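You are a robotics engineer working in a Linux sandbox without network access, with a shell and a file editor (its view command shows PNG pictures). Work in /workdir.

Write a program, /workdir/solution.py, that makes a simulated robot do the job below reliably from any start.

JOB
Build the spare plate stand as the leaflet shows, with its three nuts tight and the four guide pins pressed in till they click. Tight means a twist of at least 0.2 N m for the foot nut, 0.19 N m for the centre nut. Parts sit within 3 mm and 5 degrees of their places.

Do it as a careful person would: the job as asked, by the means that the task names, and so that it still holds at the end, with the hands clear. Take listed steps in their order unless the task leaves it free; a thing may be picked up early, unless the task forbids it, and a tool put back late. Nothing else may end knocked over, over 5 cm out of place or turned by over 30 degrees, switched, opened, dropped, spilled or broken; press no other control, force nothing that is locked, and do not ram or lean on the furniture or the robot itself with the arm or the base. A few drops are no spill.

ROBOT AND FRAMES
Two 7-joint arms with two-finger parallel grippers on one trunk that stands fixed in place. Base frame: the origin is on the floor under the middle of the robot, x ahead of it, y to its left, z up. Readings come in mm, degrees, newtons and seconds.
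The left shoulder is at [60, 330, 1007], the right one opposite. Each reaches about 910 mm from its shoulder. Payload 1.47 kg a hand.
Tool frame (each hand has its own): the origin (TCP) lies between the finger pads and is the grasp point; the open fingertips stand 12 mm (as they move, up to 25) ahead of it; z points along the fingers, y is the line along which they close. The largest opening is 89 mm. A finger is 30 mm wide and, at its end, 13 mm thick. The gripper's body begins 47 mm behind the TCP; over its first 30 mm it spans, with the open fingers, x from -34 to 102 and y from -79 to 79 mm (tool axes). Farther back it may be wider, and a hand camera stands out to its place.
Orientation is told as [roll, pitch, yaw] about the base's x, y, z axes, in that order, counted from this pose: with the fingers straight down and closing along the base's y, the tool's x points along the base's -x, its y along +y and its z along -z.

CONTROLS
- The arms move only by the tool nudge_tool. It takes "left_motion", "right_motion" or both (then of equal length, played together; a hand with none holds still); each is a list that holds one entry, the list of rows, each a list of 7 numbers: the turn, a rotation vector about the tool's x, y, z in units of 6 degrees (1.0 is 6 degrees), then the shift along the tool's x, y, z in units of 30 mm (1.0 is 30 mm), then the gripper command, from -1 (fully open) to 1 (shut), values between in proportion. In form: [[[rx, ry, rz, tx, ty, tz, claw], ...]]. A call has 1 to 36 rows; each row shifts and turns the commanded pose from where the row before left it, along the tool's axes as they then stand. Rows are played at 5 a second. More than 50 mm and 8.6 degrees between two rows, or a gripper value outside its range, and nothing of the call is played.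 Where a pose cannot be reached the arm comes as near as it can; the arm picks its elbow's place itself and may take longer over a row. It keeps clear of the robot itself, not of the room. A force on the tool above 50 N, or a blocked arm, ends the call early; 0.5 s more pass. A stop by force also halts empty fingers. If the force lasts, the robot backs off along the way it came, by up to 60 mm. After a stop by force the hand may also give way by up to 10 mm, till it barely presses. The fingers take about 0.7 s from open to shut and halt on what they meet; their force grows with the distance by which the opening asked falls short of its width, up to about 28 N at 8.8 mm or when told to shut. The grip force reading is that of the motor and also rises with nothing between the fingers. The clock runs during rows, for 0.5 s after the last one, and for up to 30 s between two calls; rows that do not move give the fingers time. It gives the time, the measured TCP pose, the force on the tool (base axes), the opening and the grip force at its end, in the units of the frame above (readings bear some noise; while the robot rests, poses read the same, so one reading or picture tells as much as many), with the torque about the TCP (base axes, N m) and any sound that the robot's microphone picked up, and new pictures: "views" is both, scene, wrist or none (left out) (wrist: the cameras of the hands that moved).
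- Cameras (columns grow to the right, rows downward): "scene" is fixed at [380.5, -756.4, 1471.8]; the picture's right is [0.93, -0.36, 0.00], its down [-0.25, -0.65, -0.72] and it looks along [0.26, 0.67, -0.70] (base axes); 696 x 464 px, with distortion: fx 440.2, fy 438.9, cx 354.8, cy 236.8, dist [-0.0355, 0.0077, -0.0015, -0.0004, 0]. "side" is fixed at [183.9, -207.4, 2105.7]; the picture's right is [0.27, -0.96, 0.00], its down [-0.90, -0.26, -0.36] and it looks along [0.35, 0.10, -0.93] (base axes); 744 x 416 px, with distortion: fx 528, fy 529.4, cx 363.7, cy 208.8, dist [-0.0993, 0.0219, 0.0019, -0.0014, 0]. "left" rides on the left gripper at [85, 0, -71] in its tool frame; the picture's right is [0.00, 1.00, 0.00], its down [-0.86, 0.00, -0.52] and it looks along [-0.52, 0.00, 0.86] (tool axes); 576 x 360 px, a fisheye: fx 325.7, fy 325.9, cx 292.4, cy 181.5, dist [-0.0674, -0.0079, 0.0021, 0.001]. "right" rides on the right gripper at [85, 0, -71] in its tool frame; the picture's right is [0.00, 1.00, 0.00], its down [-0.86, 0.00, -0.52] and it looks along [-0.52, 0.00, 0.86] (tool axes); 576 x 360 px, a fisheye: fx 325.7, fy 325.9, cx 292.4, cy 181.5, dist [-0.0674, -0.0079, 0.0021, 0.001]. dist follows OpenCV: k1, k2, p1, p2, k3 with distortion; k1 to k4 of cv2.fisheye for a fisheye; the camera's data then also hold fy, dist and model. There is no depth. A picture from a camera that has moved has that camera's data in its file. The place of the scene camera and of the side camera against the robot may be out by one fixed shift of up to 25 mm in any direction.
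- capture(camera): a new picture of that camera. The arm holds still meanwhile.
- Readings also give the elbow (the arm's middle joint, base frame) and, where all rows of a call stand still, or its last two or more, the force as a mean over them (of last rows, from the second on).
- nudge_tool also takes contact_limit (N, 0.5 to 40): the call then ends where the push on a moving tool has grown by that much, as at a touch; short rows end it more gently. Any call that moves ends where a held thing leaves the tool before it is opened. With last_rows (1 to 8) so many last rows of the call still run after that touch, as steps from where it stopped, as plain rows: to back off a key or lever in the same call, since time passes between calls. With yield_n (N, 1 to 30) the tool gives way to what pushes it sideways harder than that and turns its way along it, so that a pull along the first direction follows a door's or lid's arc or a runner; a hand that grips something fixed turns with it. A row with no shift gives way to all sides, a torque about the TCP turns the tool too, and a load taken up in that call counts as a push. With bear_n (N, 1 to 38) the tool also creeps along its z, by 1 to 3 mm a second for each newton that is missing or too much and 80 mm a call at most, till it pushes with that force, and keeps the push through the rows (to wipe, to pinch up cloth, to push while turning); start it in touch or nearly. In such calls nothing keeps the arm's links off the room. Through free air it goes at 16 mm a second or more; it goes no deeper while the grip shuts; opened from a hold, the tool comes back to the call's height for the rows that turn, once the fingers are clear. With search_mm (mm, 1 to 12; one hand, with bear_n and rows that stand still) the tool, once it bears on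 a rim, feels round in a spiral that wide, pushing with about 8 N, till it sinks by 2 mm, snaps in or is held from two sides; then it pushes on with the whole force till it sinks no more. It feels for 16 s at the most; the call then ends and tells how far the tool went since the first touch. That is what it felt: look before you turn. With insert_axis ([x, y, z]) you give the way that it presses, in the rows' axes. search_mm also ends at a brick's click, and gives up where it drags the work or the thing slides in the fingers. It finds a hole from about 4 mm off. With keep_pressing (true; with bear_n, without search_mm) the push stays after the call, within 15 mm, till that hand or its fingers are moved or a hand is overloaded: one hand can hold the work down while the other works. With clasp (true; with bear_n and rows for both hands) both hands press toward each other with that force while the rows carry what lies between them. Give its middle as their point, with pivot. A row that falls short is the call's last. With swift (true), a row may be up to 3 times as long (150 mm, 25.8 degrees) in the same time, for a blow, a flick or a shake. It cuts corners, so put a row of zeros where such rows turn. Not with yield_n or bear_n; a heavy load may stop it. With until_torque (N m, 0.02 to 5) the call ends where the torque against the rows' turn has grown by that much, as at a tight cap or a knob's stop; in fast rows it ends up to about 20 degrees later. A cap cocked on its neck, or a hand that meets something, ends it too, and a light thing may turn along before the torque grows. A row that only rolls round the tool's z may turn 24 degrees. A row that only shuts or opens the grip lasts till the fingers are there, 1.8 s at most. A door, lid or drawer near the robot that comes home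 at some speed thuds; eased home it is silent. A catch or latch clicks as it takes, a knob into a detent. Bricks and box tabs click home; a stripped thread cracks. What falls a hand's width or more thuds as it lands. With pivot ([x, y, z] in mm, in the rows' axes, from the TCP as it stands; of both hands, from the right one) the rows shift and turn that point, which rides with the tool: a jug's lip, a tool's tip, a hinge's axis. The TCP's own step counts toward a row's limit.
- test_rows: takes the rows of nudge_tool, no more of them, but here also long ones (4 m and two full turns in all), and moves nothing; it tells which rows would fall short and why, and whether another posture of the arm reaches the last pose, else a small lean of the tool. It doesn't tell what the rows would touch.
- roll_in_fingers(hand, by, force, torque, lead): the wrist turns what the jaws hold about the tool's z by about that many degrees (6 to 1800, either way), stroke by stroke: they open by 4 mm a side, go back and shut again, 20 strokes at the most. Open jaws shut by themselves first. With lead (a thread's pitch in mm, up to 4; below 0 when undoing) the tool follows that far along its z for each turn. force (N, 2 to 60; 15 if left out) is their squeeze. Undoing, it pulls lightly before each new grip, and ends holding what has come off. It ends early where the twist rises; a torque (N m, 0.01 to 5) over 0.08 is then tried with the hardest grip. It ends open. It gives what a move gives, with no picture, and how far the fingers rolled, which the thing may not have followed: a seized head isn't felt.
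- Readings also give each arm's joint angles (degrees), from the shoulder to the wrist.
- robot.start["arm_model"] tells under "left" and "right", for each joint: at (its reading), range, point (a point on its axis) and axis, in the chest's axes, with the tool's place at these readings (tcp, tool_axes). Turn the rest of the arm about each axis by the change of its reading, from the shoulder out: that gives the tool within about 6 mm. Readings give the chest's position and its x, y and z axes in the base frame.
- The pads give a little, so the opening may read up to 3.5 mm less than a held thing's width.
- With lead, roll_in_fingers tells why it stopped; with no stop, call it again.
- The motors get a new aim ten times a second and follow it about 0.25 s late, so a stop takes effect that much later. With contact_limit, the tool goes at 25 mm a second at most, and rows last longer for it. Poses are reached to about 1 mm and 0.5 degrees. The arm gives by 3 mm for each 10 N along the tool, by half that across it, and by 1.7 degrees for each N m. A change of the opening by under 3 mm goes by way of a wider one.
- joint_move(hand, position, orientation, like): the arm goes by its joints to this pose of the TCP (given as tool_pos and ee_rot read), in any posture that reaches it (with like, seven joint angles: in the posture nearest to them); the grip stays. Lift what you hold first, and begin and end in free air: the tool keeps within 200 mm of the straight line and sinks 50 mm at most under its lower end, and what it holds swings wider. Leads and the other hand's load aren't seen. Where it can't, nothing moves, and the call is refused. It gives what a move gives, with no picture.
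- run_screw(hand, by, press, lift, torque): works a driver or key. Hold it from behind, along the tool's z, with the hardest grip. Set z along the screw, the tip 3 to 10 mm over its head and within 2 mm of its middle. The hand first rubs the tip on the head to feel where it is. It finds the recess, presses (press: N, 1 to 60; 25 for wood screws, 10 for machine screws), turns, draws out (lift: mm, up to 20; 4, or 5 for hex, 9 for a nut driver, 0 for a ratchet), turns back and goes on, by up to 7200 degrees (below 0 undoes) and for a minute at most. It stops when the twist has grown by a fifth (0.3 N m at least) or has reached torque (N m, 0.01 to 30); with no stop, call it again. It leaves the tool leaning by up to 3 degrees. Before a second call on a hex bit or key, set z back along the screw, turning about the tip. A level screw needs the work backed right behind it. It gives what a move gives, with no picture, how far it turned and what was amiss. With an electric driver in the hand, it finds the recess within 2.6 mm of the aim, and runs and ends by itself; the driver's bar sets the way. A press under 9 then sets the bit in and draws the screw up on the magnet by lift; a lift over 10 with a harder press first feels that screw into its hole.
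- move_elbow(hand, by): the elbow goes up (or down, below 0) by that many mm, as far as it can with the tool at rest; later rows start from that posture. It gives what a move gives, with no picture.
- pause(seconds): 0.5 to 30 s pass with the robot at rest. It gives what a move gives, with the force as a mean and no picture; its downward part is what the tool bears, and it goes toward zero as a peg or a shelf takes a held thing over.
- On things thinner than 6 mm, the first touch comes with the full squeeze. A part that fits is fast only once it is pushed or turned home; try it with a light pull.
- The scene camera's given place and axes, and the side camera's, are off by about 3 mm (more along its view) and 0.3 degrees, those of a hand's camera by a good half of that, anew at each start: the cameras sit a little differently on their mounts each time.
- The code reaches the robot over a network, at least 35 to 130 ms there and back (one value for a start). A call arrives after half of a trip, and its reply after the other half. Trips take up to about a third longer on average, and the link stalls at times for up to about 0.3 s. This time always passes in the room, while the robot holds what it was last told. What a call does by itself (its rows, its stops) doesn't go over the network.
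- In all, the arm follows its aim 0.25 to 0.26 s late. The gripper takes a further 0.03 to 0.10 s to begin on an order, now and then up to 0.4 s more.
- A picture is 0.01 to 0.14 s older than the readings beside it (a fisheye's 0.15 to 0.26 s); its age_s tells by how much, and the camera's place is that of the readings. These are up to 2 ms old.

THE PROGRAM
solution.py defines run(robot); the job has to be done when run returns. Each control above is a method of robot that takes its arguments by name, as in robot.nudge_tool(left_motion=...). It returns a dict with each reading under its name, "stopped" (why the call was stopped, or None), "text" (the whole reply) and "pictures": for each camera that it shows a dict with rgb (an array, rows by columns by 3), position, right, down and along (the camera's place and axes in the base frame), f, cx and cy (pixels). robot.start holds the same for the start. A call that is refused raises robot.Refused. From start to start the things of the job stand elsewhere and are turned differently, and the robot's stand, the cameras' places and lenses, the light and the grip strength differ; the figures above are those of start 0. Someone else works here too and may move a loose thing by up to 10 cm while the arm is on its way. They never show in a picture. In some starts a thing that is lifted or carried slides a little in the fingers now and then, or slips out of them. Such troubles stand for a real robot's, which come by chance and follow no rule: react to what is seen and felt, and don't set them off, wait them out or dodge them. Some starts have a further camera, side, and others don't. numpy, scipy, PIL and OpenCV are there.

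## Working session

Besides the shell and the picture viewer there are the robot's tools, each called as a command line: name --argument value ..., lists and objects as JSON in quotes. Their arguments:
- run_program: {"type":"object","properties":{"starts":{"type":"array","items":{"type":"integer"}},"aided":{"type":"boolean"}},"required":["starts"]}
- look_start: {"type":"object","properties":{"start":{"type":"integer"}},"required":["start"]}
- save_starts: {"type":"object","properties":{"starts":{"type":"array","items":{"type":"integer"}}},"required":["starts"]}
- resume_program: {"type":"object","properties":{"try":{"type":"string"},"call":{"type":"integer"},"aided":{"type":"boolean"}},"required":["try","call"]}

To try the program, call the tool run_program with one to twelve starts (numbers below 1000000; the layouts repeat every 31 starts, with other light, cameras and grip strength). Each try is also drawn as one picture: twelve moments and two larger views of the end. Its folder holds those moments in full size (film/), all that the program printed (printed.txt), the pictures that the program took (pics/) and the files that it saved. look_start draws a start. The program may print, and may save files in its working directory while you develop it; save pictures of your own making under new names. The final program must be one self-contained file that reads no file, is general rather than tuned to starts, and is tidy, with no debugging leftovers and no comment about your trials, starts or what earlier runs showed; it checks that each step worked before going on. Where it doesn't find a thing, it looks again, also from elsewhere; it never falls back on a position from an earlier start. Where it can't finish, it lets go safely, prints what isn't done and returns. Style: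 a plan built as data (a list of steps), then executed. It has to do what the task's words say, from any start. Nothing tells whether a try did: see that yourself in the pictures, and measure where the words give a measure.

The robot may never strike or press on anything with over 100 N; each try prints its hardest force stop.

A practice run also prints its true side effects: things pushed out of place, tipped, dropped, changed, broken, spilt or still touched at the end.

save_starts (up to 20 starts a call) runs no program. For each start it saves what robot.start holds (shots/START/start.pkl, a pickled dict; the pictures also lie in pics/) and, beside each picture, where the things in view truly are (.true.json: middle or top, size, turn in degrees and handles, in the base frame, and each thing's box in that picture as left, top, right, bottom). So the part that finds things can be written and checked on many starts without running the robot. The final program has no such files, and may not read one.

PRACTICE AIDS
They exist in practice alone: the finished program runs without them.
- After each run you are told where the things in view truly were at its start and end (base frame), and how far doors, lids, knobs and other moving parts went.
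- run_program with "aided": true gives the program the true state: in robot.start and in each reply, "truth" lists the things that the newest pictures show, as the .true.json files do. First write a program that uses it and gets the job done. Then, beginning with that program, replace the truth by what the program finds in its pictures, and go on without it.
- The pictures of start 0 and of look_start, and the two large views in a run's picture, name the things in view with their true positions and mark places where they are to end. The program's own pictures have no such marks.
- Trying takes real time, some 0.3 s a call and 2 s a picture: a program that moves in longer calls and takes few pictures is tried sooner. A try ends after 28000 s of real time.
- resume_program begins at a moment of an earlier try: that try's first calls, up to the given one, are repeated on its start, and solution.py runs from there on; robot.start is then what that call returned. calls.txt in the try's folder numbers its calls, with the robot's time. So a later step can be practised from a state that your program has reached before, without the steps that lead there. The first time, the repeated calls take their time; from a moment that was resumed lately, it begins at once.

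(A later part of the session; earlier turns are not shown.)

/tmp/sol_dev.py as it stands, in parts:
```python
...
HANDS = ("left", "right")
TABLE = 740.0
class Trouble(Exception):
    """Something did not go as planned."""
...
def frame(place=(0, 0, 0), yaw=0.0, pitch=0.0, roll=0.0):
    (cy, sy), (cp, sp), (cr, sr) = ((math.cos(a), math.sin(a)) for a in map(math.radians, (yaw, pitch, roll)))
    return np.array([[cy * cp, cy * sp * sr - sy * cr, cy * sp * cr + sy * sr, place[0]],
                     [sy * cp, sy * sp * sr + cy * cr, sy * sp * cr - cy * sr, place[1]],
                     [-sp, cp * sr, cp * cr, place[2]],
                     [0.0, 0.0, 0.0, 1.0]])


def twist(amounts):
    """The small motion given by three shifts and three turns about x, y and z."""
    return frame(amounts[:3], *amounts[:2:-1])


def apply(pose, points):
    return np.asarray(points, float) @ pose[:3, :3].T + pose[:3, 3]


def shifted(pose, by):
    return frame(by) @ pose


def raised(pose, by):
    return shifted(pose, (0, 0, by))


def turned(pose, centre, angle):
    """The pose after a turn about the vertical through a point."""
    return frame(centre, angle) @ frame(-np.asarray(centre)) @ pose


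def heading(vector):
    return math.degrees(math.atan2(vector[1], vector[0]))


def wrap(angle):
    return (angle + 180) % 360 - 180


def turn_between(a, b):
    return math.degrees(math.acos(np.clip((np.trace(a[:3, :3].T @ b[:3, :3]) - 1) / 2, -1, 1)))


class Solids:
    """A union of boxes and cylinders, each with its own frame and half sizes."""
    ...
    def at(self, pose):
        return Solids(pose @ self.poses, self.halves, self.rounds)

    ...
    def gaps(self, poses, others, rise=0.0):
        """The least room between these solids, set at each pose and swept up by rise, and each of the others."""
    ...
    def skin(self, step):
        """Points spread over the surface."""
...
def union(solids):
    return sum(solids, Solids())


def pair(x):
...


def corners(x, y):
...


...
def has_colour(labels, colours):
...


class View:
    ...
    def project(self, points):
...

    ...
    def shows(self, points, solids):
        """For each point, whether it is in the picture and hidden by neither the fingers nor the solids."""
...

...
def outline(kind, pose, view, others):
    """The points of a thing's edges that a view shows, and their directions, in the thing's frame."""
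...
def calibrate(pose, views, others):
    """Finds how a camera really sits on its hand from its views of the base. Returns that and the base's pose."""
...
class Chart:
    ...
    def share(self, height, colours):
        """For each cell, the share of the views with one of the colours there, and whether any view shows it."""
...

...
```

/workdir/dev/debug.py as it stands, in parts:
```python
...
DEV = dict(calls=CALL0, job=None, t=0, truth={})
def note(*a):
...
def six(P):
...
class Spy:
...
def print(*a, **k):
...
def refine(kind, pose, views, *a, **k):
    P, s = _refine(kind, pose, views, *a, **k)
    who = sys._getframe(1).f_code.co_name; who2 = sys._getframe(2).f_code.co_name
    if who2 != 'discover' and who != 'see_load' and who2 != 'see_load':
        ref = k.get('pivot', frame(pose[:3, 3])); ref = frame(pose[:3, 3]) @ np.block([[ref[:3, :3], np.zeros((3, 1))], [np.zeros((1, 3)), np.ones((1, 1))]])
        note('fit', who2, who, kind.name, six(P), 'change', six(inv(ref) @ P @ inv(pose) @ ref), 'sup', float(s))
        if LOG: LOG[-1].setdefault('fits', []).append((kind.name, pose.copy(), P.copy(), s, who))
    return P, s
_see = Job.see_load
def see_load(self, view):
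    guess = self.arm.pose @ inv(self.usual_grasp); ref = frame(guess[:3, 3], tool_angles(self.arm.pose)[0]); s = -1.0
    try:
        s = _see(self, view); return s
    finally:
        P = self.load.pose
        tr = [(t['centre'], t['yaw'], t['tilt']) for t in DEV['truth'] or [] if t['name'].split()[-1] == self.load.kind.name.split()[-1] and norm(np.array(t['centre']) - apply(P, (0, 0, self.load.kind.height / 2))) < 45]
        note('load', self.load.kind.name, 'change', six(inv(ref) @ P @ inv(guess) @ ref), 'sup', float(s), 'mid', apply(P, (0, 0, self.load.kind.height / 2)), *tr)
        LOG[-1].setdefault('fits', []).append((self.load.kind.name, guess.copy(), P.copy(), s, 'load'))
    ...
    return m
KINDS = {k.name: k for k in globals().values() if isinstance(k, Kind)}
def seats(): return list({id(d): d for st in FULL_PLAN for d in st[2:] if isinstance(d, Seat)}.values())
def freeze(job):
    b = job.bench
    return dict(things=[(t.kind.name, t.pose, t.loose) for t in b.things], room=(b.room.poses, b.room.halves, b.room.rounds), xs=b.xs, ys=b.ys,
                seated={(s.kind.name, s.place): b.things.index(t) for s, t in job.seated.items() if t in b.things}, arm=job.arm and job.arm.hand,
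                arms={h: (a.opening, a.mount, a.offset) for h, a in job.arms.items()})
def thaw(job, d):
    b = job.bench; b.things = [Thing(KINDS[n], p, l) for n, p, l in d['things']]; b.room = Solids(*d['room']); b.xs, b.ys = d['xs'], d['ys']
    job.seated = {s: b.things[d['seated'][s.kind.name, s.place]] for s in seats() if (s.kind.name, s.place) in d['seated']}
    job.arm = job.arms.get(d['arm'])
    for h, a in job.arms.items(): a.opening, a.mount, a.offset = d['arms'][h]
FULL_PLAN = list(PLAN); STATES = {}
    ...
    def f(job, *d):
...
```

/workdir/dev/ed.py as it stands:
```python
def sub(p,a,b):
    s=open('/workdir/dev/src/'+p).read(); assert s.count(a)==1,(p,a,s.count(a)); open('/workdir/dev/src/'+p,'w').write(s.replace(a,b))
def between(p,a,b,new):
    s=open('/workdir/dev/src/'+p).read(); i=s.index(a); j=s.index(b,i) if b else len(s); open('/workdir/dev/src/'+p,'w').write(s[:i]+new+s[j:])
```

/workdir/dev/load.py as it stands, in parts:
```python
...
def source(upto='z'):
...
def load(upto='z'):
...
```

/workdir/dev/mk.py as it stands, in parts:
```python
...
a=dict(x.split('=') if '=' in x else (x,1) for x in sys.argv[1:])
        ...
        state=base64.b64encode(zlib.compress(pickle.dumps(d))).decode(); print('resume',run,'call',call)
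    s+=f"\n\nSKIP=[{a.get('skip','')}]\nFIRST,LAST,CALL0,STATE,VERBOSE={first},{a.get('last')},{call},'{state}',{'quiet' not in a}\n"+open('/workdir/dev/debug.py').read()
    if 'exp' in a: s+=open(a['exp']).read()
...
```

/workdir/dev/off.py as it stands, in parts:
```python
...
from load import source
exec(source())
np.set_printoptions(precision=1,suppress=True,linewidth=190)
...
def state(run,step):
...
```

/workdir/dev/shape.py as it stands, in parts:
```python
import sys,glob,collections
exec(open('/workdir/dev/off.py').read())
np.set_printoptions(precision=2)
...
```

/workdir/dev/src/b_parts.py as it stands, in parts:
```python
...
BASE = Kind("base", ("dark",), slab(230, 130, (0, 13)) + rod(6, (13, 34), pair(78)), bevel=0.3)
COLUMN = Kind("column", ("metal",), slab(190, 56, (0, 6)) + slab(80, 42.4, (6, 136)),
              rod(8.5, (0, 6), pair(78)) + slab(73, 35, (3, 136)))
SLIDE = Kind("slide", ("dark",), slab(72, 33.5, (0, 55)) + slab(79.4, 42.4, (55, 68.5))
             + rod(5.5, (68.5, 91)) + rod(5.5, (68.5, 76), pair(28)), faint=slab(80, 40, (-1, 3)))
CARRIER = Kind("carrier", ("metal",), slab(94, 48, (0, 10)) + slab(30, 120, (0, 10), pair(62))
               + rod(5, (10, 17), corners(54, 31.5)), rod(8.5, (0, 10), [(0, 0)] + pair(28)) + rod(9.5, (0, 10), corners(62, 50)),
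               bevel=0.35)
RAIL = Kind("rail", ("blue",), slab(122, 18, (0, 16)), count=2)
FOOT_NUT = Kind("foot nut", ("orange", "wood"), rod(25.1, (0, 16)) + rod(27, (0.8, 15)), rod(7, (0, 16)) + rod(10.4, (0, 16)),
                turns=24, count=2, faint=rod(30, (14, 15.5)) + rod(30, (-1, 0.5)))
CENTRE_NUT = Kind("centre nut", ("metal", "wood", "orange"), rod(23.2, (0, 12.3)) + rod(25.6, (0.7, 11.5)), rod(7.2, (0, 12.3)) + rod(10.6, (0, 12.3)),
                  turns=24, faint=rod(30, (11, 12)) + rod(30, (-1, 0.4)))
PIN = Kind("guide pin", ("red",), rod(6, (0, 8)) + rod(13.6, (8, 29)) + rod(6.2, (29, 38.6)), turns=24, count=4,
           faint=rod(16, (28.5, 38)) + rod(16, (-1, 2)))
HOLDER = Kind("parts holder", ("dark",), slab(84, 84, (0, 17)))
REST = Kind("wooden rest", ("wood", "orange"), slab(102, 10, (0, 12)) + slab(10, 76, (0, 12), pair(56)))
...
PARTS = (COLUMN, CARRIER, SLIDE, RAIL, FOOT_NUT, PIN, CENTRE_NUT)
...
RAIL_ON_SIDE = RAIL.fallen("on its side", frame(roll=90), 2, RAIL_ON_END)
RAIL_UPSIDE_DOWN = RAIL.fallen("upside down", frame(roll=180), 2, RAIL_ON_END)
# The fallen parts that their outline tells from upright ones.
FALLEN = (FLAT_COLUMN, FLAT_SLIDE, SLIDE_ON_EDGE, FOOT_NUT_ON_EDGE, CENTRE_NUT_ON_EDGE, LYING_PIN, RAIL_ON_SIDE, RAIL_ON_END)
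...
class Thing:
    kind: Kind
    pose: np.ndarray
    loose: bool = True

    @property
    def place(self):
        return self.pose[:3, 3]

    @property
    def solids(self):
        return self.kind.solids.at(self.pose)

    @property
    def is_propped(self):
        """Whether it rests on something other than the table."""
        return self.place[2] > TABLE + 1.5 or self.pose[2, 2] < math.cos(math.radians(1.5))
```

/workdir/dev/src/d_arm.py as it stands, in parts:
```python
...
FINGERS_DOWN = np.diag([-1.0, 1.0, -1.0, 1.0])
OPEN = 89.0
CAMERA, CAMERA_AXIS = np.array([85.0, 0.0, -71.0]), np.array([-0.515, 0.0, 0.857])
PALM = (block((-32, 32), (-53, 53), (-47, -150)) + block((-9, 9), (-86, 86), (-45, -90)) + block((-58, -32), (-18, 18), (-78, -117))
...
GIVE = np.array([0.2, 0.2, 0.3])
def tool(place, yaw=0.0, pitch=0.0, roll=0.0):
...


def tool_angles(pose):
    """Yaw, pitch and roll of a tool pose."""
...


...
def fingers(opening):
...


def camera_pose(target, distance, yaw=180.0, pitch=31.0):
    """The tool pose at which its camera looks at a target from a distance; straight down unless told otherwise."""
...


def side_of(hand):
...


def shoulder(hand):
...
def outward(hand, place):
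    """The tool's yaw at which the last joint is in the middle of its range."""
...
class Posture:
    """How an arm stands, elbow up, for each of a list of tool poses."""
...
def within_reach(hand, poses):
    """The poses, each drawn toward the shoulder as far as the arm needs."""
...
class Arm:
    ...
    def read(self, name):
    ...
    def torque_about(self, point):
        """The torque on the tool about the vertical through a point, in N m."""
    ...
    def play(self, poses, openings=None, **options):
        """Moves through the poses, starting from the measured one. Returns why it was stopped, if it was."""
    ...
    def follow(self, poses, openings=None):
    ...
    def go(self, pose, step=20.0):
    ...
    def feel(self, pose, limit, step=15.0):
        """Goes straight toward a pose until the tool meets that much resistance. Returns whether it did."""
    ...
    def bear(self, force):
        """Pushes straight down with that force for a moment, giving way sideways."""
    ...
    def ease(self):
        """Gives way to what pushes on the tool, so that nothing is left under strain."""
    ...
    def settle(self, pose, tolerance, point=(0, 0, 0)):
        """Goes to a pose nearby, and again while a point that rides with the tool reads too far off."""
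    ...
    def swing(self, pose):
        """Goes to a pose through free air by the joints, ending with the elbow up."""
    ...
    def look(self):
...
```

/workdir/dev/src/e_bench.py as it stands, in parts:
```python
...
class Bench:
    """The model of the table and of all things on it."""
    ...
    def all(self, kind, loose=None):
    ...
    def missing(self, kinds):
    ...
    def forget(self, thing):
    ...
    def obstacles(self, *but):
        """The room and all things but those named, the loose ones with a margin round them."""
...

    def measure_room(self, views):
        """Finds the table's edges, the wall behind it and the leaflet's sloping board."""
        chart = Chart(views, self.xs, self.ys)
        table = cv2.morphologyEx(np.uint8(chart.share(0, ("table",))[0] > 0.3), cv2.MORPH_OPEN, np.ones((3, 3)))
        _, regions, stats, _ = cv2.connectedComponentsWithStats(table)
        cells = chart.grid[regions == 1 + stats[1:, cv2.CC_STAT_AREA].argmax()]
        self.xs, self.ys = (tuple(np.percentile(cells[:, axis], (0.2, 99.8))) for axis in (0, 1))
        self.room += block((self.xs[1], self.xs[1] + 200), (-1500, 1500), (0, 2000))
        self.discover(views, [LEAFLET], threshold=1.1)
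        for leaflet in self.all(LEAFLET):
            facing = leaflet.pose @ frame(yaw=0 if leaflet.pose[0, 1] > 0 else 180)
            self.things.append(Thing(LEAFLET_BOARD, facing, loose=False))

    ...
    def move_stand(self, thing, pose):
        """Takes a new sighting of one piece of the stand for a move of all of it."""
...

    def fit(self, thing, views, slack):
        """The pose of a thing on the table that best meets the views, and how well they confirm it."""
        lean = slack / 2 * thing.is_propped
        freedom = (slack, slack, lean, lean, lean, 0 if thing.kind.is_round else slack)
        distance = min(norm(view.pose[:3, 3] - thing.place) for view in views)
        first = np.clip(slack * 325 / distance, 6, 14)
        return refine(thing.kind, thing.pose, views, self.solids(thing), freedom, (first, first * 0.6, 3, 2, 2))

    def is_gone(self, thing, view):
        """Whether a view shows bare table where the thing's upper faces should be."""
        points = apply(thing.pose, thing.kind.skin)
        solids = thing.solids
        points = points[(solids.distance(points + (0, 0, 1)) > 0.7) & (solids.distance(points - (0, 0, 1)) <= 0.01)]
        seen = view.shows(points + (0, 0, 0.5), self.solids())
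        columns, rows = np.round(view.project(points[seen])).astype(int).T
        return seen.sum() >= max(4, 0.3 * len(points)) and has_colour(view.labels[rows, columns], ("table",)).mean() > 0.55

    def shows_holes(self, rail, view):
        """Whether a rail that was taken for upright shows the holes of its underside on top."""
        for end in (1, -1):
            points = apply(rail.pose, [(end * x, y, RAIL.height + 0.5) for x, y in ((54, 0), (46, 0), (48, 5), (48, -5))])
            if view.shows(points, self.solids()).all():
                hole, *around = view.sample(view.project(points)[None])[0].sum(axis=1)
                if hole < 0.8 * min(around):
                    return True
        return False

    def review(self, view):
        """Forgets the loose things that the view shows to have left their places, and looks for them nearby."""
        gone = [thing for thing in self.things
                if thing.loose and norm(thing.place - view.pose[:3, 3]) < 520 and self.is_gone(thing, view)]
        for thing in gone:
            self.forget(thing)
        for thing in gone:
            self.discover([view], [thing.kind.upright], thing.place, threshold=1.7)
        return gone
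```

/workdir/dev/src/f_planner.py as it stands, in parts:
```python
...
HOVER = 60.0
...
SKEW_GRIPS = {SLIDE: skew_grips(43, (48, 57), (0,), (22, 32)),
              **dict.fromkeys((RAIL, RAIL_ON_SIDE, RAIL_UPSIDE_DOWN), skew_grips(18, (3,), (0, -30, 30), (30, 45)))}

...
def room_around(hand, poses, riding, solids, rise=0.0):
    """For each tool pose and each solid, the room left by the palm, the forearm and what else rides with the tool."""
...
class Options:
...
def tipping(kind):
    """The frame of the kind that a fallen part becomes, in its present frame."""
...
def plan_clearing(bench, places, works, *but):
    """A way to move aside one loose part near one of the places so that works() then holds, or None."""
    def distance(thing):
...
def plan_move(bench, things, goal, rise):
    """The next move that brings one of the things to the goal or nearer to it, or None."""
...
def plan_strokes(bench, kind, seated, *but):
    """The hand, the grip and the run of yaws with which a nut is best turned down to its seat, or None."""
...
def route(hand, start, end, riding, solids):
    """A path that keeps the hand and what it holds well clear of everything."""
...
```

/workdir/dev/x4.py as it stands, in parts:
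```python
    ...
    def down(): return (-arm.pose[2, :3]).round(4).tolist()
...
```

View /tmp/a.png

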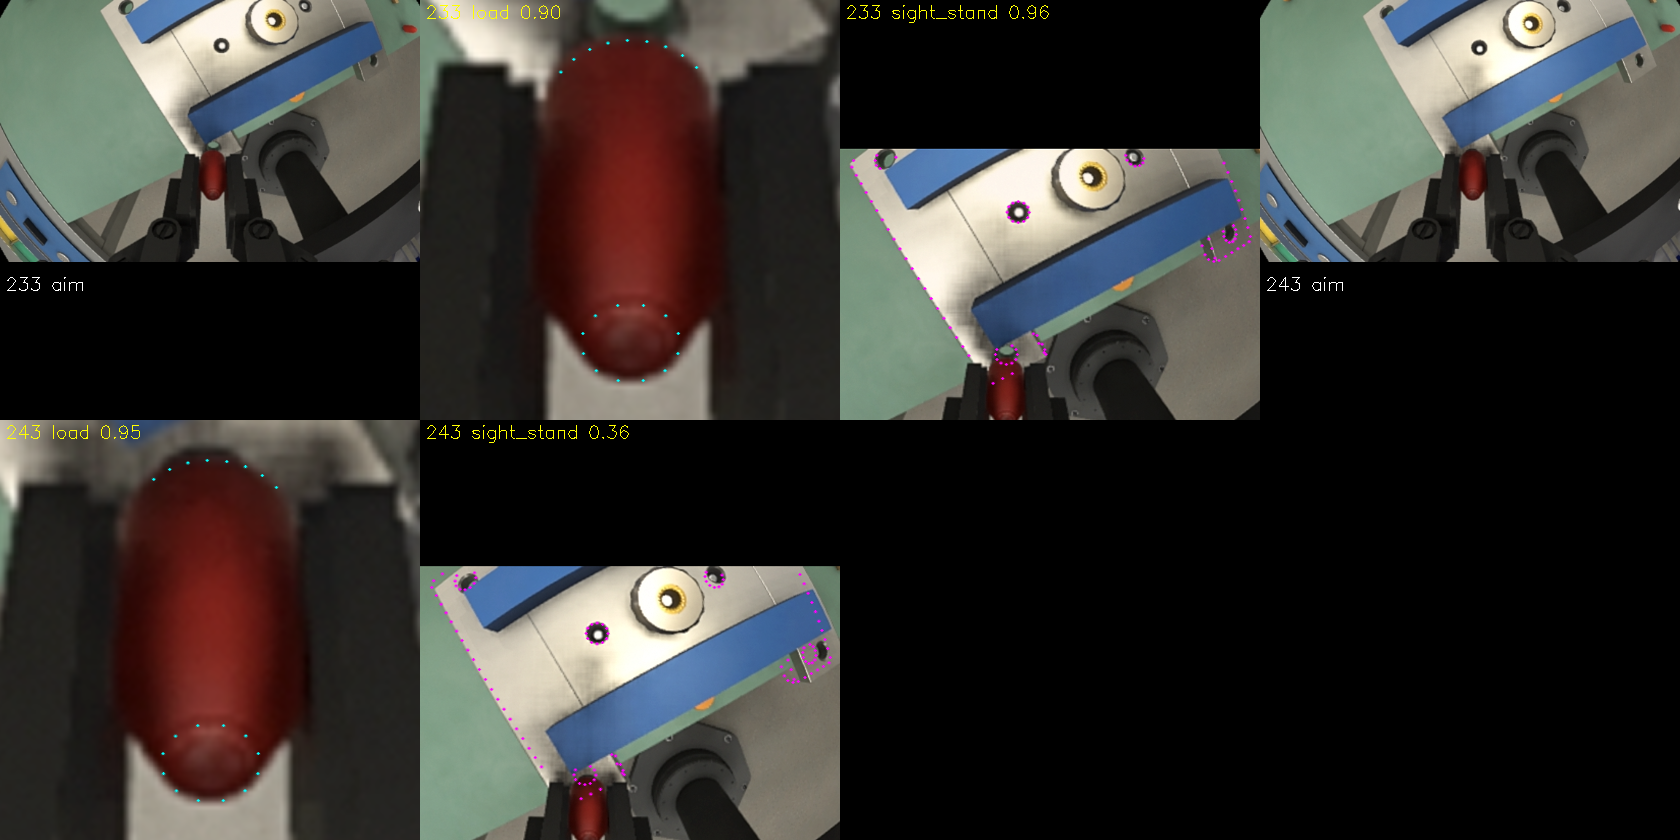

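```bash
cd /workdir; cp -r dev/src dev/src_bak3; cat > dev/src/g_job.py <<'EOF'


# ---------------------------------------------------------------- the work

@dataclass(eq=False)
class Seat:
    """A part's place on its parent, the height above that at which the two meet, and that at which it rests when set down."""
    kind: Kind
    parent: Kind
    place: tuple
    entry: float
    proud: float = 0.0
    torque: float = 0.0


HIGH_LOOKOUTS = ((620, 330), (620, -330), (560, 100), (560, -100), (700, 450), (700, -450))
LOOKOUTS = {"left": ((60, 340), (170, 220), (150, 20), (20, 130)), "right": ((20, -450), (0, -280), (110, -130))}
CLOSE, WIDE = (6, 4, 3, 2, 2), (12, 8, 5, 3, 2, 2)
SLIDING, TURNING = (0.3, 0.5, 4, 0.3, 0.3, 0.7), (3, 0.5, 3, 0.5, 4, 1)
SCATTER = ((0, 0), (0, 0), (1.5, 0), (-1.5, 0), (0, 1.5), (0, -1.5))
STROKE_LIFT = 3.0
ATTEMPTS = 8


class Job:
    def __init__(self, robot):
        self.arms = {hand: Arm(robot, hand) for hand in HANDS}
        self.arm, self.bench = self.arms["left"], Bench()
        self.seated, self.fast, self.stand_is_lost = {}, set(), False
        self.load = self.move = self.origin = self.grasp = self.usual_grasp = self.usual_support = None

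    # ---- getting about

    def use(self, hand):
        if self.arm.hand != hand:
            self.park()
        self.arm = self.arms[hand]
        return self.arm

    def park(self):
        place = np.array([280, 620 * side_of(self.arm.hand), 1120])
        self.travel(tool(place, outward(self.arm.hand, place)), OPEN)

    def travel(self, pose, opening=0.0):
        """Takes the hand to a pose by a clear path, changing its opening only once it is under way."""
        arm, riding = self.arm, fingers(self.arm.width)
        riding += self.load.kind.solids.at(inv(self.grasp)) if self.load else fingers(opening)
        path = route(arm.hand, arm.pose, pose, riding, self.bench.obstacles(self.load))
        early = min(2, len(path) - 1)
        arm.follow(path, [arm.opening] * early + [opening] * (len(path) - early))

    def look_from(self, hand, pose):
        """A view from that pose, or from higher up if there is no room for the hand."""
        poses = np.array(within_reach(hand, [raised(pose, by) for by in (0, 50, 100, 150, 200)]))
        room = room_around(hand, poses, fingers(OPEN), self.bench.obstacles()).min(axis=1)
        self.use(hand)
        self.travel(poses[np.argmax(room.clip(max=15))], OPEN)
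        return self.arm.look()

    def close_views(self, place):
        """Three views of whatever is on the table at a place."""
        place = np.append(place[:2], self.bench.top_near(place))
        hand = min(HANDS, key=lambda hand: norm(place - shoulder(hand)) - 80 * (hand == self.arm.hand))
        return [self.look_from(hand, camera_pose(place, 290, outward(hand, place) + turn, pitch))
                for turn, pitch in ((60, 12), (0, 31), (-60, 12))]

    # ---- finding things

    @property
    def base(self):
        return self.bench.all(BASE)[0]

    def lookout(self, offset):
        return camera_pose(self.base.place + (*offset, 0), 400)

    def find_base(self):
        views = []
        for x, y in HIGH_LOOKOUTS:
            hand, pose = "left" if y > 0 else "right", camera_pose((x, y, TABLE), 540)
            if len(views) < 2:
                self.arm = self.arms[hand]
                self.arm.swing(pose)
                views.append(self.arm.look())
            else:
                views.append(self.look_from(hand, pose))
            if len(views) > 1:
                self.bench = Bench()
                self.bench.measure_room(views)
                if self.bench.discover(views, [BASE]):
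                    return
        raise Trouble("the base is nowhere to be seen")

    def survey(self):
        """Looks over the whole table, checks each arm and its camera against the base, and finds all things."""
        views, base = [], self.base
        for hand, offsets in LOOKOUTS.items():
            side = side_of(hand)
            poses = [self.lookout(offset) for offset in offsets]
            poses += [camera_pose(base.place + (0, 30 * side, 13), 280, 180 + turn * side, pitch)
                      for turn, pitch in ((0, 5), (90, 15), (-90, 15))]
            own = [self.look_from(hand, pose) for pose in poses]
            mount, pose, support = calibrate(base.pose, own, Solids())
            if support < 0.5:
                self.stand_is_lost = True
                raise Trouble(f"the {hand} camera does not show the base clearly")
            base.pose = base.pose if views else pose
            self.arm.mount, self.arm.offset = mount, self.arm.offset + base.place - pose[:3, 3]
            for view in own:
                view.mount, view.given = mount, shifted(view.given, base.place - pose[:3, 3])
            views += own
        self.bench.discover(views, (COLUMN, CARRIER, SLIDE, HOLDER, REST, RAIL, FOOT_NUT, PIN, CENTRE_NUT))

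    def examine(self, kind, place, seat=None):
        """Looks closely at a place for a missing part, which may also have come to sit in the seat."""
        views = self.close_views(place)
        if not (seat and seat.kind is kind and self.confirm(seat, views)):
            self.bench.discover(views, [kind], place, enough=1.9)

    def search(self, seat=None):
        """Looks again for any part whose place is not known: first where it was last seen, then all round."""
        bench, views = self.bench, []
        for kind in bench.missing(PARTS):
            if kind in bench.last_seen:
                self.examine(kind, bench.last_seen.pop(kind), seat)
        places = [(hand, self.lookout(offset)) for hand, offsets in LOOKOUTS.items() for offset in offsets]
        for hand, pose in sorted(places, key=lambda place: (place[0] != self.arm.hand, norm(place[1] - self.arm.pose))):
            if not bench.missing(PARTS):
                return
            views.append(self.look_from(hand, pose))
            bench.review(views[-1])
            for thing in bench.discover(views, bench.missing(PARTS)) if len(views) > 1 else ():
                bench.forget(thing)
                self.examine(thing.kind.upright, thing.place, seat)

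    def sight_stand(self, parent, view):
        """Brings the stand's place up to date from a view of one of its pieces, or of a lower one if that is hidden."""
        for piece in [parent] + [piece for kind in (COLUMN, BASE) for piece in self.bench.all(kind, loose=False)]:
            others = self.bench.solids(piece)
            if len(outline(piece.kind, piece.pose, view, others)[0]) > 30:
                for slack, reaches in ((1.5, CLOSE), (5, WIDE)):
                    pose, support = refine(piece.kind, piece.pose, [view], others, (slack, slack, 0.2, 0.05, 0.05, slack * 0.7), reaches)
                    if support > 0.5:
                        return self.bench.move_stand(piece, pose)
                self.stand_is_lost = True
                raise Trouble(f"the {piece.kind.name} is not where it was")

    # ---- picking up

    def still_there(self, thing, view):
        """Fits a part afresh to a view, and tells whether it lies as the plan took it to."""
        pose, support = self.bench.fit(thing, [view], 1.2)
        if support < 0.85:
            pose, support = max((pose, support), self.bench.fit(thing, [view], 6), key=lambda fit: fit[1] + 0.1 * (fit[0] is pose))
        if support < 0.5:
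            self.bench.forget(thing)
            return False
        shift, thing.pose = thing.distance_from(pose), pose
        if thing.kind is RAIL and self.bench.shows_holes(thing, view):
            thing.kind = RAIL_UPSIDE_DOWN
            return False
        return shift < 4

    def approach(self, move):
        """Brings the open hand round the part. Returns False if things are no longer as the plan took them to be."""
        thing, arm = move.thing, self.use(move.hand)
        self.travel(raised(thing.pose @ move.held, HOVER), move.grip.opening)
        view = arm.look()
        if self.bench.review(view) or not self.still_there(thing, view):
            return False
        for height in (HOVER / 2, 4):
            if arm.feel(raised(thing.pose @ move.held, height), 8):
                self.bench.forget(thing)
                raise Trouble(f"the hand met something on its way down to the {thing.kind.name}")
        if not self.still_there(thing, arm.look()):
            arm.go(raised(arm.pose, HOVER))
            return False
        arm.settle(thing.pose @ move.held, 1.0)
        return True

    def take(self, move):
        """Shuts the hand on the part, sees how it sits between the fingers and lifts it a little."""
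        thing, arm = move.thing, self.arm
        arm.grip(0)
        if thing.kind in FLAT_RAILS and 0.9 < abs(arm.width - move.grip.width) < 3 and abs(arm.width - 17) < 2:
            thing.kind = RAIL if arm.width > 17 else RAIL_ON_SIDE
            raise Trouble("the rail's width shows that it lies another way up")
        view = arm.look()
        miss = inv(move.held) @ inv(thing.pose) @ arm.pose
        guess = arm.pose @ inv(move.held @ frame(miss[:3, 3] * (1, 0, 1), pitch=math.degrees(math.asin(miss[0, 2]))))
        freedom = (1.5, 0.5, 1 if thing.is_propped else 0.3, 0.3, 0.7, 0 if thing.kind.is_round else 1)
        thing.pose, support = refine(thing.kind, guess, [view], self.bench.solids(thing), freedom, WIDE, self.pivot())
        if support < 0.5 or not -3.5 < arm.width - move.grip.width < 2.5:
            self.bench.forget(thing)
            raise Trouble(f"the fingers did not get a proper hold of the {thing.kind.name}")
        self.load, self.origin, self.usual_support = thing, thing.pose, support
        self.grasp = self.usual_grasp = inv(thing.pose) @ arm.pose
        arm.go(raised(arm.pose, 25), 12)

    def pivot(self):
        """The level frame between the finger pads, about whose y axis a held part may turn."""
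        return frame(apply(self.arm.pose, (0, 0, 15)), tool_angles(self.arm.pose)[0])

    def see_load(self, view):
        """Finds how the load sits in the hand, where it may have slid down or turned. Returns whether it could."""
        thing, pose, pivot = self.load, self.arm.pose, self.pivot()
        others, falls = self.bench.solids(thing), np.arange(0, min(thing.kind.height / 2, 50) + 6, 5)
        trials = [((0, 0, -fall, 0, 0, 0), SLIDING) for fall in falls]
        trials += [((ahead, 0, -fall, 0, pitch, 0), TURNING) for pitch in (0, 8, -8, 16, -16, 26, -26)
                   for ahead, fall in ((0, 0), (0, -5), (0, 7), (4, 2), (-4, 2))]
        best = -1
        for index, (change, freedom) in enumerate(trials):
            guess = pivot @ twist(change) @ inv(pivot) @ pose @ inv(self.usual_grasp)
            found, support = refine(thing.kind, guess, [view], others, freedom, WIDE, pivot)
            if support > best + 0.04:
                best, thing.pose, changed = support, found, index > 0
            if best > self.usual_support - 0.12:
                break
        DEV["support"] = best
        if best < 0.45 or self.arm.width < self.move.grip.width - 4:
            return False
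        self.grasp = inv(thing.pose) @ pose
        if changed:
            self.usual_grasp = self.grasp
        return True

    # ---- setting down

    def withdraw(self):
        """Rises until the fingertips are above whatever stands between them."""
        pose = self.arm.pose
        self.arm.go(raised(pose, np.clip(self.bench.top_near(pose[:3, 3]) + 40 - pose[2, 3], 30, 110)))

    def let_go(self):
        """Opens the hand and rises. Returns what it held."""
        arm, thing = self.arm, self.load
        arm.ease()
        thing.pose, self.load = arm.pose @ inv(self.grasp), None
        arm.grip(self.move.grip.opening)
        self.withdraw()
        return thing

    def set_down(self, goal, is_tipped=False):
        arm = self.arm
        self.travel(raised(goal, 45) @ self.grasp)
        self.see_load(arm.look())
        if arm.width < EMPTY:
            raise Trouble(f"the {self.load.kind.name} is no longer in the hand")
        arm.feel(raised(goal, 22) @ self.grasp, 8) or arm.feel(raised(goal, 8) @ self.grasp, 8) or arm.feel(raised(goal, -5) @ self.grasp, 4, 4)
        thing = self.let_go()
        if is_tipped:
            goal, thing.kind = goal @ tipping(thing.kind), thing.kind.becomes
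            goal[2, 3] = TABLE
        thing.pose = goal
        self.still_there(thing, arm.look())

    def set_in(self, seat):
        """Lines the load up with its seat by sight and lowers it by feel, trying a little aside if it meets the rim."""
        arm, thing, parent, clicks = self.arm, self.load, self.parent_of(seat), self.arm.clicks
        inside = inv(parent.pose) @ self.move.goal

        def over(height, offset=(0, 0)):
            return shifted(parent.pose @ inside, self.pivot()[:3, :3] @ (*offset, height)) @ self.grasp

        def height():
            return (arm.pose @ inv(self.grasp) - parent.pose @ inside)[2, 3] + GIVE[2] * max(arm.force[2] - hanging, 0)

        def take_aim():
            view = arm.look()
            if not self.see_load(view):
                raise Trouble(f"the {thing.kind.name} has slipped in the hand")
            self.sight_stand(parent, view)

        self.fast.discard(seat)
        self.travel(over(seat.entry + 22))
        take_aim()
        for offset in SCATTER:
            arm.go(over(seat.entry + 9))
            take_aim()
            hanging = arm.force[2]
            arm.settle(over(seat.entry + 4, offset), 0.6, inv(self.grasp)[:3, 3])
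            arm.feel(over(max(seat.entry - 7, seat.proud - 2), offset), 4, 3)
            note("height", height())
            self.sink(seat, height)
            for force in (16, 24) if thing.kind is PIN else ():
                if arm.clicks == clicks and height() < seat.entry - 0.5:
                    arm.bear(force)
                    note("pressed", force, height(), arm.clicks - clicks)
                if arm.clicks > clicks:
                    self.fast.add(seat)
            if seat in self.fast or thing.kind is not PIN and height() < seat.proud + 3:
                self.bench.forget(self.let_go())
                if not self.confirm(seat, [arm.look()]):
                    raise Trouble(f"the {thing.kind.name} is not seen in its place")
                return
            arm.ease()
            arm.go(raised(arm.pose, max(seat.entry + 9 - height(), 3)), 10)
        raise Trouble(f"the {thing.kind.name} does not go into its place")

    def sink(self, seat, height):
        """Lowers the load for as long as it makes way, giving way sideways wherever it catches."""
        arm, before = self.arm, np.inf
        while seat.proud + 1.5 < height() < before - 0.5:
            before = height()
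            if before < seat.entry - 3:
                arm.feel(raised(arm.pose, seat.proud - 3 - before), 9)
                note("height feel", height())
            if height() > seat.proud + 1.5:
                arm.bear(7)
                note("height bear", height())

    def confirm(self, seat, views):
        """Checks by sight whether a part sits in a seat, and notes it if so. A pin that has not clicked counts as loose."""
        thing = Thing(seat.kind, raised(self.place_of(seat), 0 if seat in self.fast else seat.proud))
        pose, support = refine(thing.kind, thing.pose, views, self.bench.solids(), (1, 1, 0.5, 0.3, 0.3, 1), CLOSE)
        shares = [self.bench.share(thing, view, thing.kind.colours) for view in views]
        note("confirm", thing.kind.name, float(support), thing.distance_from(pose), np.array(shares))
        if support < 0.5 or thing.distance_from(pose) > 3 or any(share < 0.3 for share in shares):
            return False
        thing.pose = frame((*pose[:2, 3], thing.place[2]), heading(pose[:3, 0]))
        self.bench.things.append(thing)
        if thing.kind is not PIN or seat in self.fast:
            thing.loose, self.seated[seat] = False, thing
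        return True

    def carry_out(self, move, seat=None):
        self.move = move
        if not self.approach(move):
            return
        if move.purpose == "twist":
            self.arm.grip(0)
            self.arm.grip(OPEN)
            self.withdraw()
            self.bench.forget(move.thing)
            return
        self.take(move)
        if move.purpose == "fit":
            self.set_in(seat)
        else:
            self.set_down(move.goal, move.purpose == "tip")

    # ---- after trouble

    def recover(self):
        """Gets the hand free and clear, putting back what it still holds, and makes the planner try another grip."""
        arm, thing = self.arm, self.load
        arm.ease()
        if self.move:
            self.move.grip.cost += 1
        if thing:
            arm.grip(0)
            thing.pose = arm.pose @ inv(self.grasp)
        if thing and arm.width >= EMPTY:
            rises = np.arange(15, 91, 15)
            room = thing.kind.solids.gaps(np.array([raised(thing.pose, by) for by in rises]), self.bench.solids(thing))
            arm.go(raised(arm.pose, rises[np.argmax(room.min(axis=1).clip(max=5))]), 12)
            self.set_down(self.origin)
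        else:
            if arm.opening == 0 and arm.width >= EMPTY:
                arm.grip(min(arm.width + 10, OPEN))
            self.load = None
            arm.go(raised(arm.pose, np.clip(TABLE + 200 - arm.pose[2, 3], 30, HOVER)))
            if thing:
                note("DROP", thing.kind.name, six(thing.pose))
                self.bench.forget(thing)
        if self.stand_is_lost:
            self.bench.find_stand([self.look_from(arm.hand, self.lookout((0, y))) for y in (80, -80)])
            self.stand_is_lost = False

    def attempt(self, title, action, *details):
        """Carries out one step of the plan, again and again if there is trouble. Returns whether it is done."""
        for attempt in range(ATTEMPTS):
            try:
                if attempt:
                    self.recover()
                action(self, *details)
                return True
            except Trouble as trouble:
                print(f"{title}: {trouble}")
        return False

    def give_up(self):
        """Leaves nothing in the hand and takes it away."""
        def set_down_here():
            if self.load:
                self.arm.feel(raised(self.arm.pose, TABLE - self.arm.pose[2, 3]), 5)
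                self.let_go()

        for action in (self.recover, set_down_here, self.park):
            try:
                action()
            except Trouble as trouble:
                print(f"giving up: {trouble}")

    # ---- the steps

    def parent_of(self, seat):
        return self.bench.all(seat.parent)[0]

    def place_of(self, seat):
        return self.parent_of(seat).pose @ frame(seat.place)

    def fit(self, seat):
        """Brings a part into a seat, by way of whatever moves that takes."""
        for _ in range(16):
            if seat not in self.seated:
                self.search(seat)
            if seat in self.seated:
                return
            move = plan_move(self.bench, self.bench.all(seat.kind, loose=True), self.place_of(seat), seat.entry + 20)
            if move is None:
                for thing in self.bench.all(seat.kind, loose=True):
                    self.bench.forget(thing)
                raise Trouble(f"no {seat.kind.name} is within reach")
            self.carry_out(move, seat)
        raise Trouble(f"the {seat.kind.name} is still not in its place")

    def make_room(self, *seats):
        """Moves aside a part that stands where the hand must swing to turn these nuts."""
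        def roomy():
            strokes = [plan_strokes(self.bench, seat.kind, self.place_of(seat), self.seated.get(seat)) for seat in seats]
            return all(stroke and stroke[2] - stroke[3] > 45 for stroke in strokes)

        for _ in range(4):
            self.search()
            move = not roomy() and plan_clearing(self.bench, [self.place_of(seat)[:3, 3] for seat in seats], roomy)
            if not move:
                return
            self.carry_out(move)

    def tighten(self, seat):
        """Turns a nut down stroke by stroke. Once it resists, goes on in small steps until the twist reads high enough."""
        self.make_room(seat)
        nut = self.seated[seat]
        strokes = plan_strokes(self.bench, seat.kind, self.place_of(seat), nut)
        if strokes is None:
            raise Trouble(f"there is no room to turn the {seat.kind.name}")
        hand, grip, first, last = strokes
        arm = self.use(hand)

        def sweep(start, end, step):
            return [frame(self.place_of(seat)[:3, 3] + (0, 0, STROKE_LIFT), yaw) @ grip.pose
                    for yaw in np.linspace(start, end, math.ceil(abs(start - end) / step) + 1)]

        self.travel(raised(sweep(first, last, 8)[0], 25), grip.opening)
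        self.sight_stand(self.parent_of(seat), arm.look())
        stroke, axis = sweep(first, last, 8), self.place_of(seat)[:3, 3]
        if arm.feel(stroke[0], 8):
            raise Trouble(f"the hand met something on its way down to the {seat.kind.name}")
        turns, resists, firm = 0.0, False, 0
        while firm < 3:
            if turns > seat.proud + 4:
                raise Trouble(f"the {seat.kind.name} does not get tight")
            if resists:
                arm.grip(0)
                twists = []
                for pose in sweep(first, last, 5)[1:13]:
                    arm.go(pose)
                    twists.append(arm.torque_about(axis))
                note("twists", turns, np.array(twists))
                firm, resists = firm + sum(twist > seat.torque + 0.02 for twist in twists), max(twists) > 0.15
            else:
                resists = arm.play(stroke[:1] + stroke, [grip.opening] + [0] * len(stroke), until_torque=0.22)
                resists = resists or arm.torque_about(axis) > 0.12 or turns > seat.proud + 1
            here = first + wrap(tool_angles(arm.pose)[0] - first)
            turns += max(first - here, 10) / 360
            back = [arm.pose] + (sweep(here, first, 8)[1:] if firm < 3 else [])
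            arm.follow(back, [grip.opening] * len(back))
        self.withdraw()
        nut.pose = self.place_of(seat)
        pose, support = refine(nut.kind, raised(nut.pose, 2), [arm.look()], self.bench.solids(nut), (1, 1, 3, 0, 0, 0), WIDE)
        if support > 0.6 and pose[2, 3] - nut.place[2] > seat.proud - 1.5:
            raise Trouble(f"the {seat.kind.name} is stiff but not down on its seat")
        self.fast.add(seat)

    def inspect(self, *seats):
        """Looks at the finished stand and fits again whichever of these parts is out of its place."""
        views = self.close_views(self.base.place)
        self.sight_stand(self.parent_of(seats[0]), views[1])
        for seat in seats:
            if seat in self.seated:
                self.bench.forget(self.seated.pop(seat))
                self.confirm(seat, views)
            self.fit(seat)


COLUMN_SEAT = Seat(COLUMN, BASE, (0, 0, 13), 21)
FOOT_NUT_SEATS = [Seat(FOOT_NUT, BASE, (x, y, 19), 15, 6, 0.2) for x, y in pair(78)]
SLIDE_SEAT = Seat(SLIDE, COLUMN, (0, 0, 81), 55)
CARRIER_SEAT = Seat(CARRIER, SLIDE, (0, 0, 68), 23)
CENTRE_NUT_SEAT = Seat(CENTRE_NUT, SLIDE, (0, 0, 78), 13, 6.5, 0.19)
RAIL_SEATS = [Seat(RAIL, CARRIER, (0, y, 10), 7) for y in (31.5, -31.5)]
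PIN_SEATS = [Seat(PIN, CARRIER, (x, y, 2), 8, 4) for x, y in corners(62, 50)]

PLAN = [
    ("find the base", Job.find_base),
    ("find the parts", Job.survey),
    ("set the column on the base", Job.fit, COLUMN_SEAT),
    ("make room for the foot nuts", Job.make_room, *FOOT_NUT_SEATS),
    ("put on the first foot nut", Job.fit, FOOT_NUT_SEATS[0]),
    ("tighten the first foot nut", Job.tighten, FOOT_NUT_SEATS[0]),
    ("put on the second foot nut", Job.fit, FOOT_NUT_SEATS[1]),
    ("tighten the second foot nut", Job.tighten, FOOT_NUT_SEATS[1]),
    ("put the slide in the column", Job.fit, SLIDE_SEAT),
    ("lay the carrier on the slide", Job.fit, CARRIER_SEAT),
    ("put on the centre nut", Job.fit, CENTRE_NUT_SEAT),
    ("tighten the centre nut", Job.tighten, CENTRE_NUT_SEAT),
    *((f"lay rail {number}", Job.fit, seat) for number, seat in enumerate(RAIL_SEATS, 1)),
    *((f"press in guide pin {number}", Job.fit, seat) for number, seat in enumerate(PIN_SEATS, 1)),
    ("check the rails and pins", Job.inspect, *RAIL_SEATS, *PIN_SEATS),
    ("take the hands away", Job.park),
]


def run(robot):
    job = Job(robot)
    for number, step in enumerate(PLAN):
        if not job.attempt(*step):
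            job.give_up()
            print("Not done:", ", ".join(title for title, *_ in PLAN[number:]))
            return
    print("The stand is built.")
EOF
cat > /tmp/e.py <<'EOF'
exec(open('dev/ed.py').read())
sub('b_parts.py','''    @property
    def is_propped(self):''','''    def distance_from(self, pose):
        """How far any point of it would shift if it took that pose."""
        return np.abs(apply(pose, self.kind.skin) - apply(self.pose, self.kind.skin)).max()

    @property
    def is_propped(self):''')
sub('b_parts.py','''# The fallen parts that their''','''FLAT_RAILS = (RAIL, RAIL_ON_SIDE, RAIL_UPSIDE_DOWN)
# The fallen parts that their''')
sub('f_planner.py','''dict.fromkeys((RAIL, RAIL_ON_SIDE, RAIL_UPSIDE_DOWN), ''','''dict.fromkeys(FLAT_RAILS, ''')
sub('d_arm.py','OPEN = 89.0\n','OPEN, EMPTY = 89.0, 3.0\n')
between('e_bench.py','    def is_gone(','    def shows_holes','''    def share(self, thing, view, colours):
        """The share of a thing's upper faces at which a view shows one of the colours; nan if it shows too little of them."""
        points = apply(thing.pose, thing.kind.skin)
        solids = thing.solids
        points = points[(solids.distance(points + (0, 0, 1)) > 0.7) & (solids.distance(points - (0, 0, 1)) <= 0.01)]
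        seen = view.shows(points + (0, 0, 0.5), self.solids(thing) + solids)
        if seen.sum() < max(4, 0.3 * len(points)):
            return np.nan
        columns, rows = np.round(view.project(points[seen])).astype(int).T
        return has_colour(view.labels[rows, columns], colours).mean()

''')
sub('e_bench.py','''        gone = [thing for thing in self.things
                if thing.loose and norm(thing.place - view.pose[:3, 3]) < 520 and self.is_gone(thing, view)]''','''        gone = [thing for thing in self.things
                if thing.loose and norm(thing.place - view.pose[:3, 3]) < 520 and self.share(thing, view, ("table",)) > 0.55]''')
sub('e_bench.py','''    def measure_room(''','''    def top_near(self, place):
        """The height of the highest thing within 50 mm of the vertical through a place."""
        points = union(thing.solids for thing in self.things if norm((thing.place - place)[:2]) < thing.kind.radius + 50).skin(8)
        return points[norm(points[:, :2] - place[:2], axis=1) < 50, 2].max(initial=TABLE)

    def measure_room(''')
sub('e_bench.py','''    def fit(self, thing, views, slack):''','''    def find_stand(self, views):
        """Finds the stand again by its base after it has been moved."""
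        base, blank = self.all(BASE)[0], Bench()
        for found in blank.discover(views, [BASE], base.place, threshold=1.1):
            self.move_stand(base, min(found.pose, found.pose @ frame(yaw=180), key=lambda pose: turn_between(pose, base.pose)))

    def fit(self, thing, views, slack):''')
EOF
python /tmp/e.py
python - <<'EOF'
s=open('/workdir/dev/debug.py').read()
s=s.replace("""s = -1.0
    try:
        s = _see(self, view); return s
    finally:
        P = self.load.pose""","""s = -1.0
    try:
        return _see(self, view)
    finally:
        P = self.load.pose; s = DEV['support']""")
s=s.replace("arms={h: (a.opening, a.mount, a.offset) for h, a in job.arms.items()})","arms={h: (a.opening, a.mount, a.offset) for h, a in job.arms.items()}, fast=[(s.kind.name, s.place) for s in job.fast], last={k.name: v for k, v in b.last_seen.items()})")
s=s.replace("    job.arm = job.arms.get(d['arm'])\n","    job.arm = job.arms.get(d['arm'], job.arm); job.fast = {s for s in seats() if (s.kind.name, s.place) in d.get('fast', [])}; b.last_seen = {KINDS[k]: v for k, v in d.get('last', {}).items()}\n")
s=s.replace("if who2 != 'discover' and","if who2 not in ('discover', 'best_match') and")
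s=s.replace("KINDS = {k.name","""_discover = Bench.discover
def discover(self, views, kinds, *a, **k):
    t = time.process_time(); found = _discover(self, views, kinds, *a, **k)
    note('discover', sys._getframe(1).f_code.co_name, len(views), [k.name for k in kinds] if len(kinds) < 5 else '', '->', *[f'{f.kind.name} {six(f.pose).round(0)}' for f in found if len(kinds) < 5], 'cpu', time.process_time() - t)
    return found
Bench.discover = discover
KINDS = {k.name""")
open('/workdir/dev/debug.py','w').write(s)
EOF
python dev/mk.py quiet; cat > /tmp/t.py <<'EOF'
exec(open('/workdir/dev/off.py').read().replace("exec(source())","exec(source())"))
for h in HANDS:
    p=np.array([280,620*side_of(h),1120]); P=tool(p,outward(h,p)); print(Posture(h,P).joints,Posture(h,P).strain)
b=state('021_start7','end'); print(b.top_near(b.all(BASE)[0].place), b.top_near(np.array([400,0,0.])))
for t in b.things: print(t.kind.name,six(t.pose),t.loose)
t=time.time(); m=plan_move(b,b.all(RAIL,loose=True),b.all(CARRIER)[0].pose@frame((0,-31.5,10)),27); print(m and (m.purpose,m.hand,m.cost),time.time()-t)
EOF
OMP_NUM_THREADS=1 python /tmp/t.py
```

```text
[[-52.8 -21.1   0.  112.8   0.   88.4  -0. ]] [0.]
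[[-52.8 -21.1   0.  112.8   0.   88.4   0. ]] [0.]
929.3010269386662 740.0
leaflet [ 838.6 -316.   740.     0.     0.    90.1] False
leaflet's board [ 838.6 -316.   740.     0.     0.   -89.9] False
base [580.4 -25.7 740.    0.    0.   90.1] False
column [580.  -26.1 753.    0.   -0.   89.8] False
carrier [579.6 -25.9 902.1   0.   -0.   89.6] False
slide [580.6 -25.4 834.    0.   -0.   89.7] False
parts holder [ 580.5 -429.   740.     0.     0.     0. ] True
rail [548.1 -25.4 912.1  -0.    0.  -90.3] False
guide pin [ 542.9 -504.2  740.     0.     0.     0. ] True
guide pin [ 503. -423.  740.    0.    0.    0.] True
guide pin [ 487.3 -478.   740.     0.     0.     0. ] True
centre nut [579.2 -27.2 917.    0.    0.   14.7] False
rail [907.6 103.7 740.    0.    0.   84.2] True
foot nut [479.2  39.9 740.    0.    0.    0. ] True
foot nut [585.3 136.6 740.    0.    0.    0. ] True
guide pin [ 707.3 -185.   740.     0.     0.     0. ] True
None 0.2586357593536377
```

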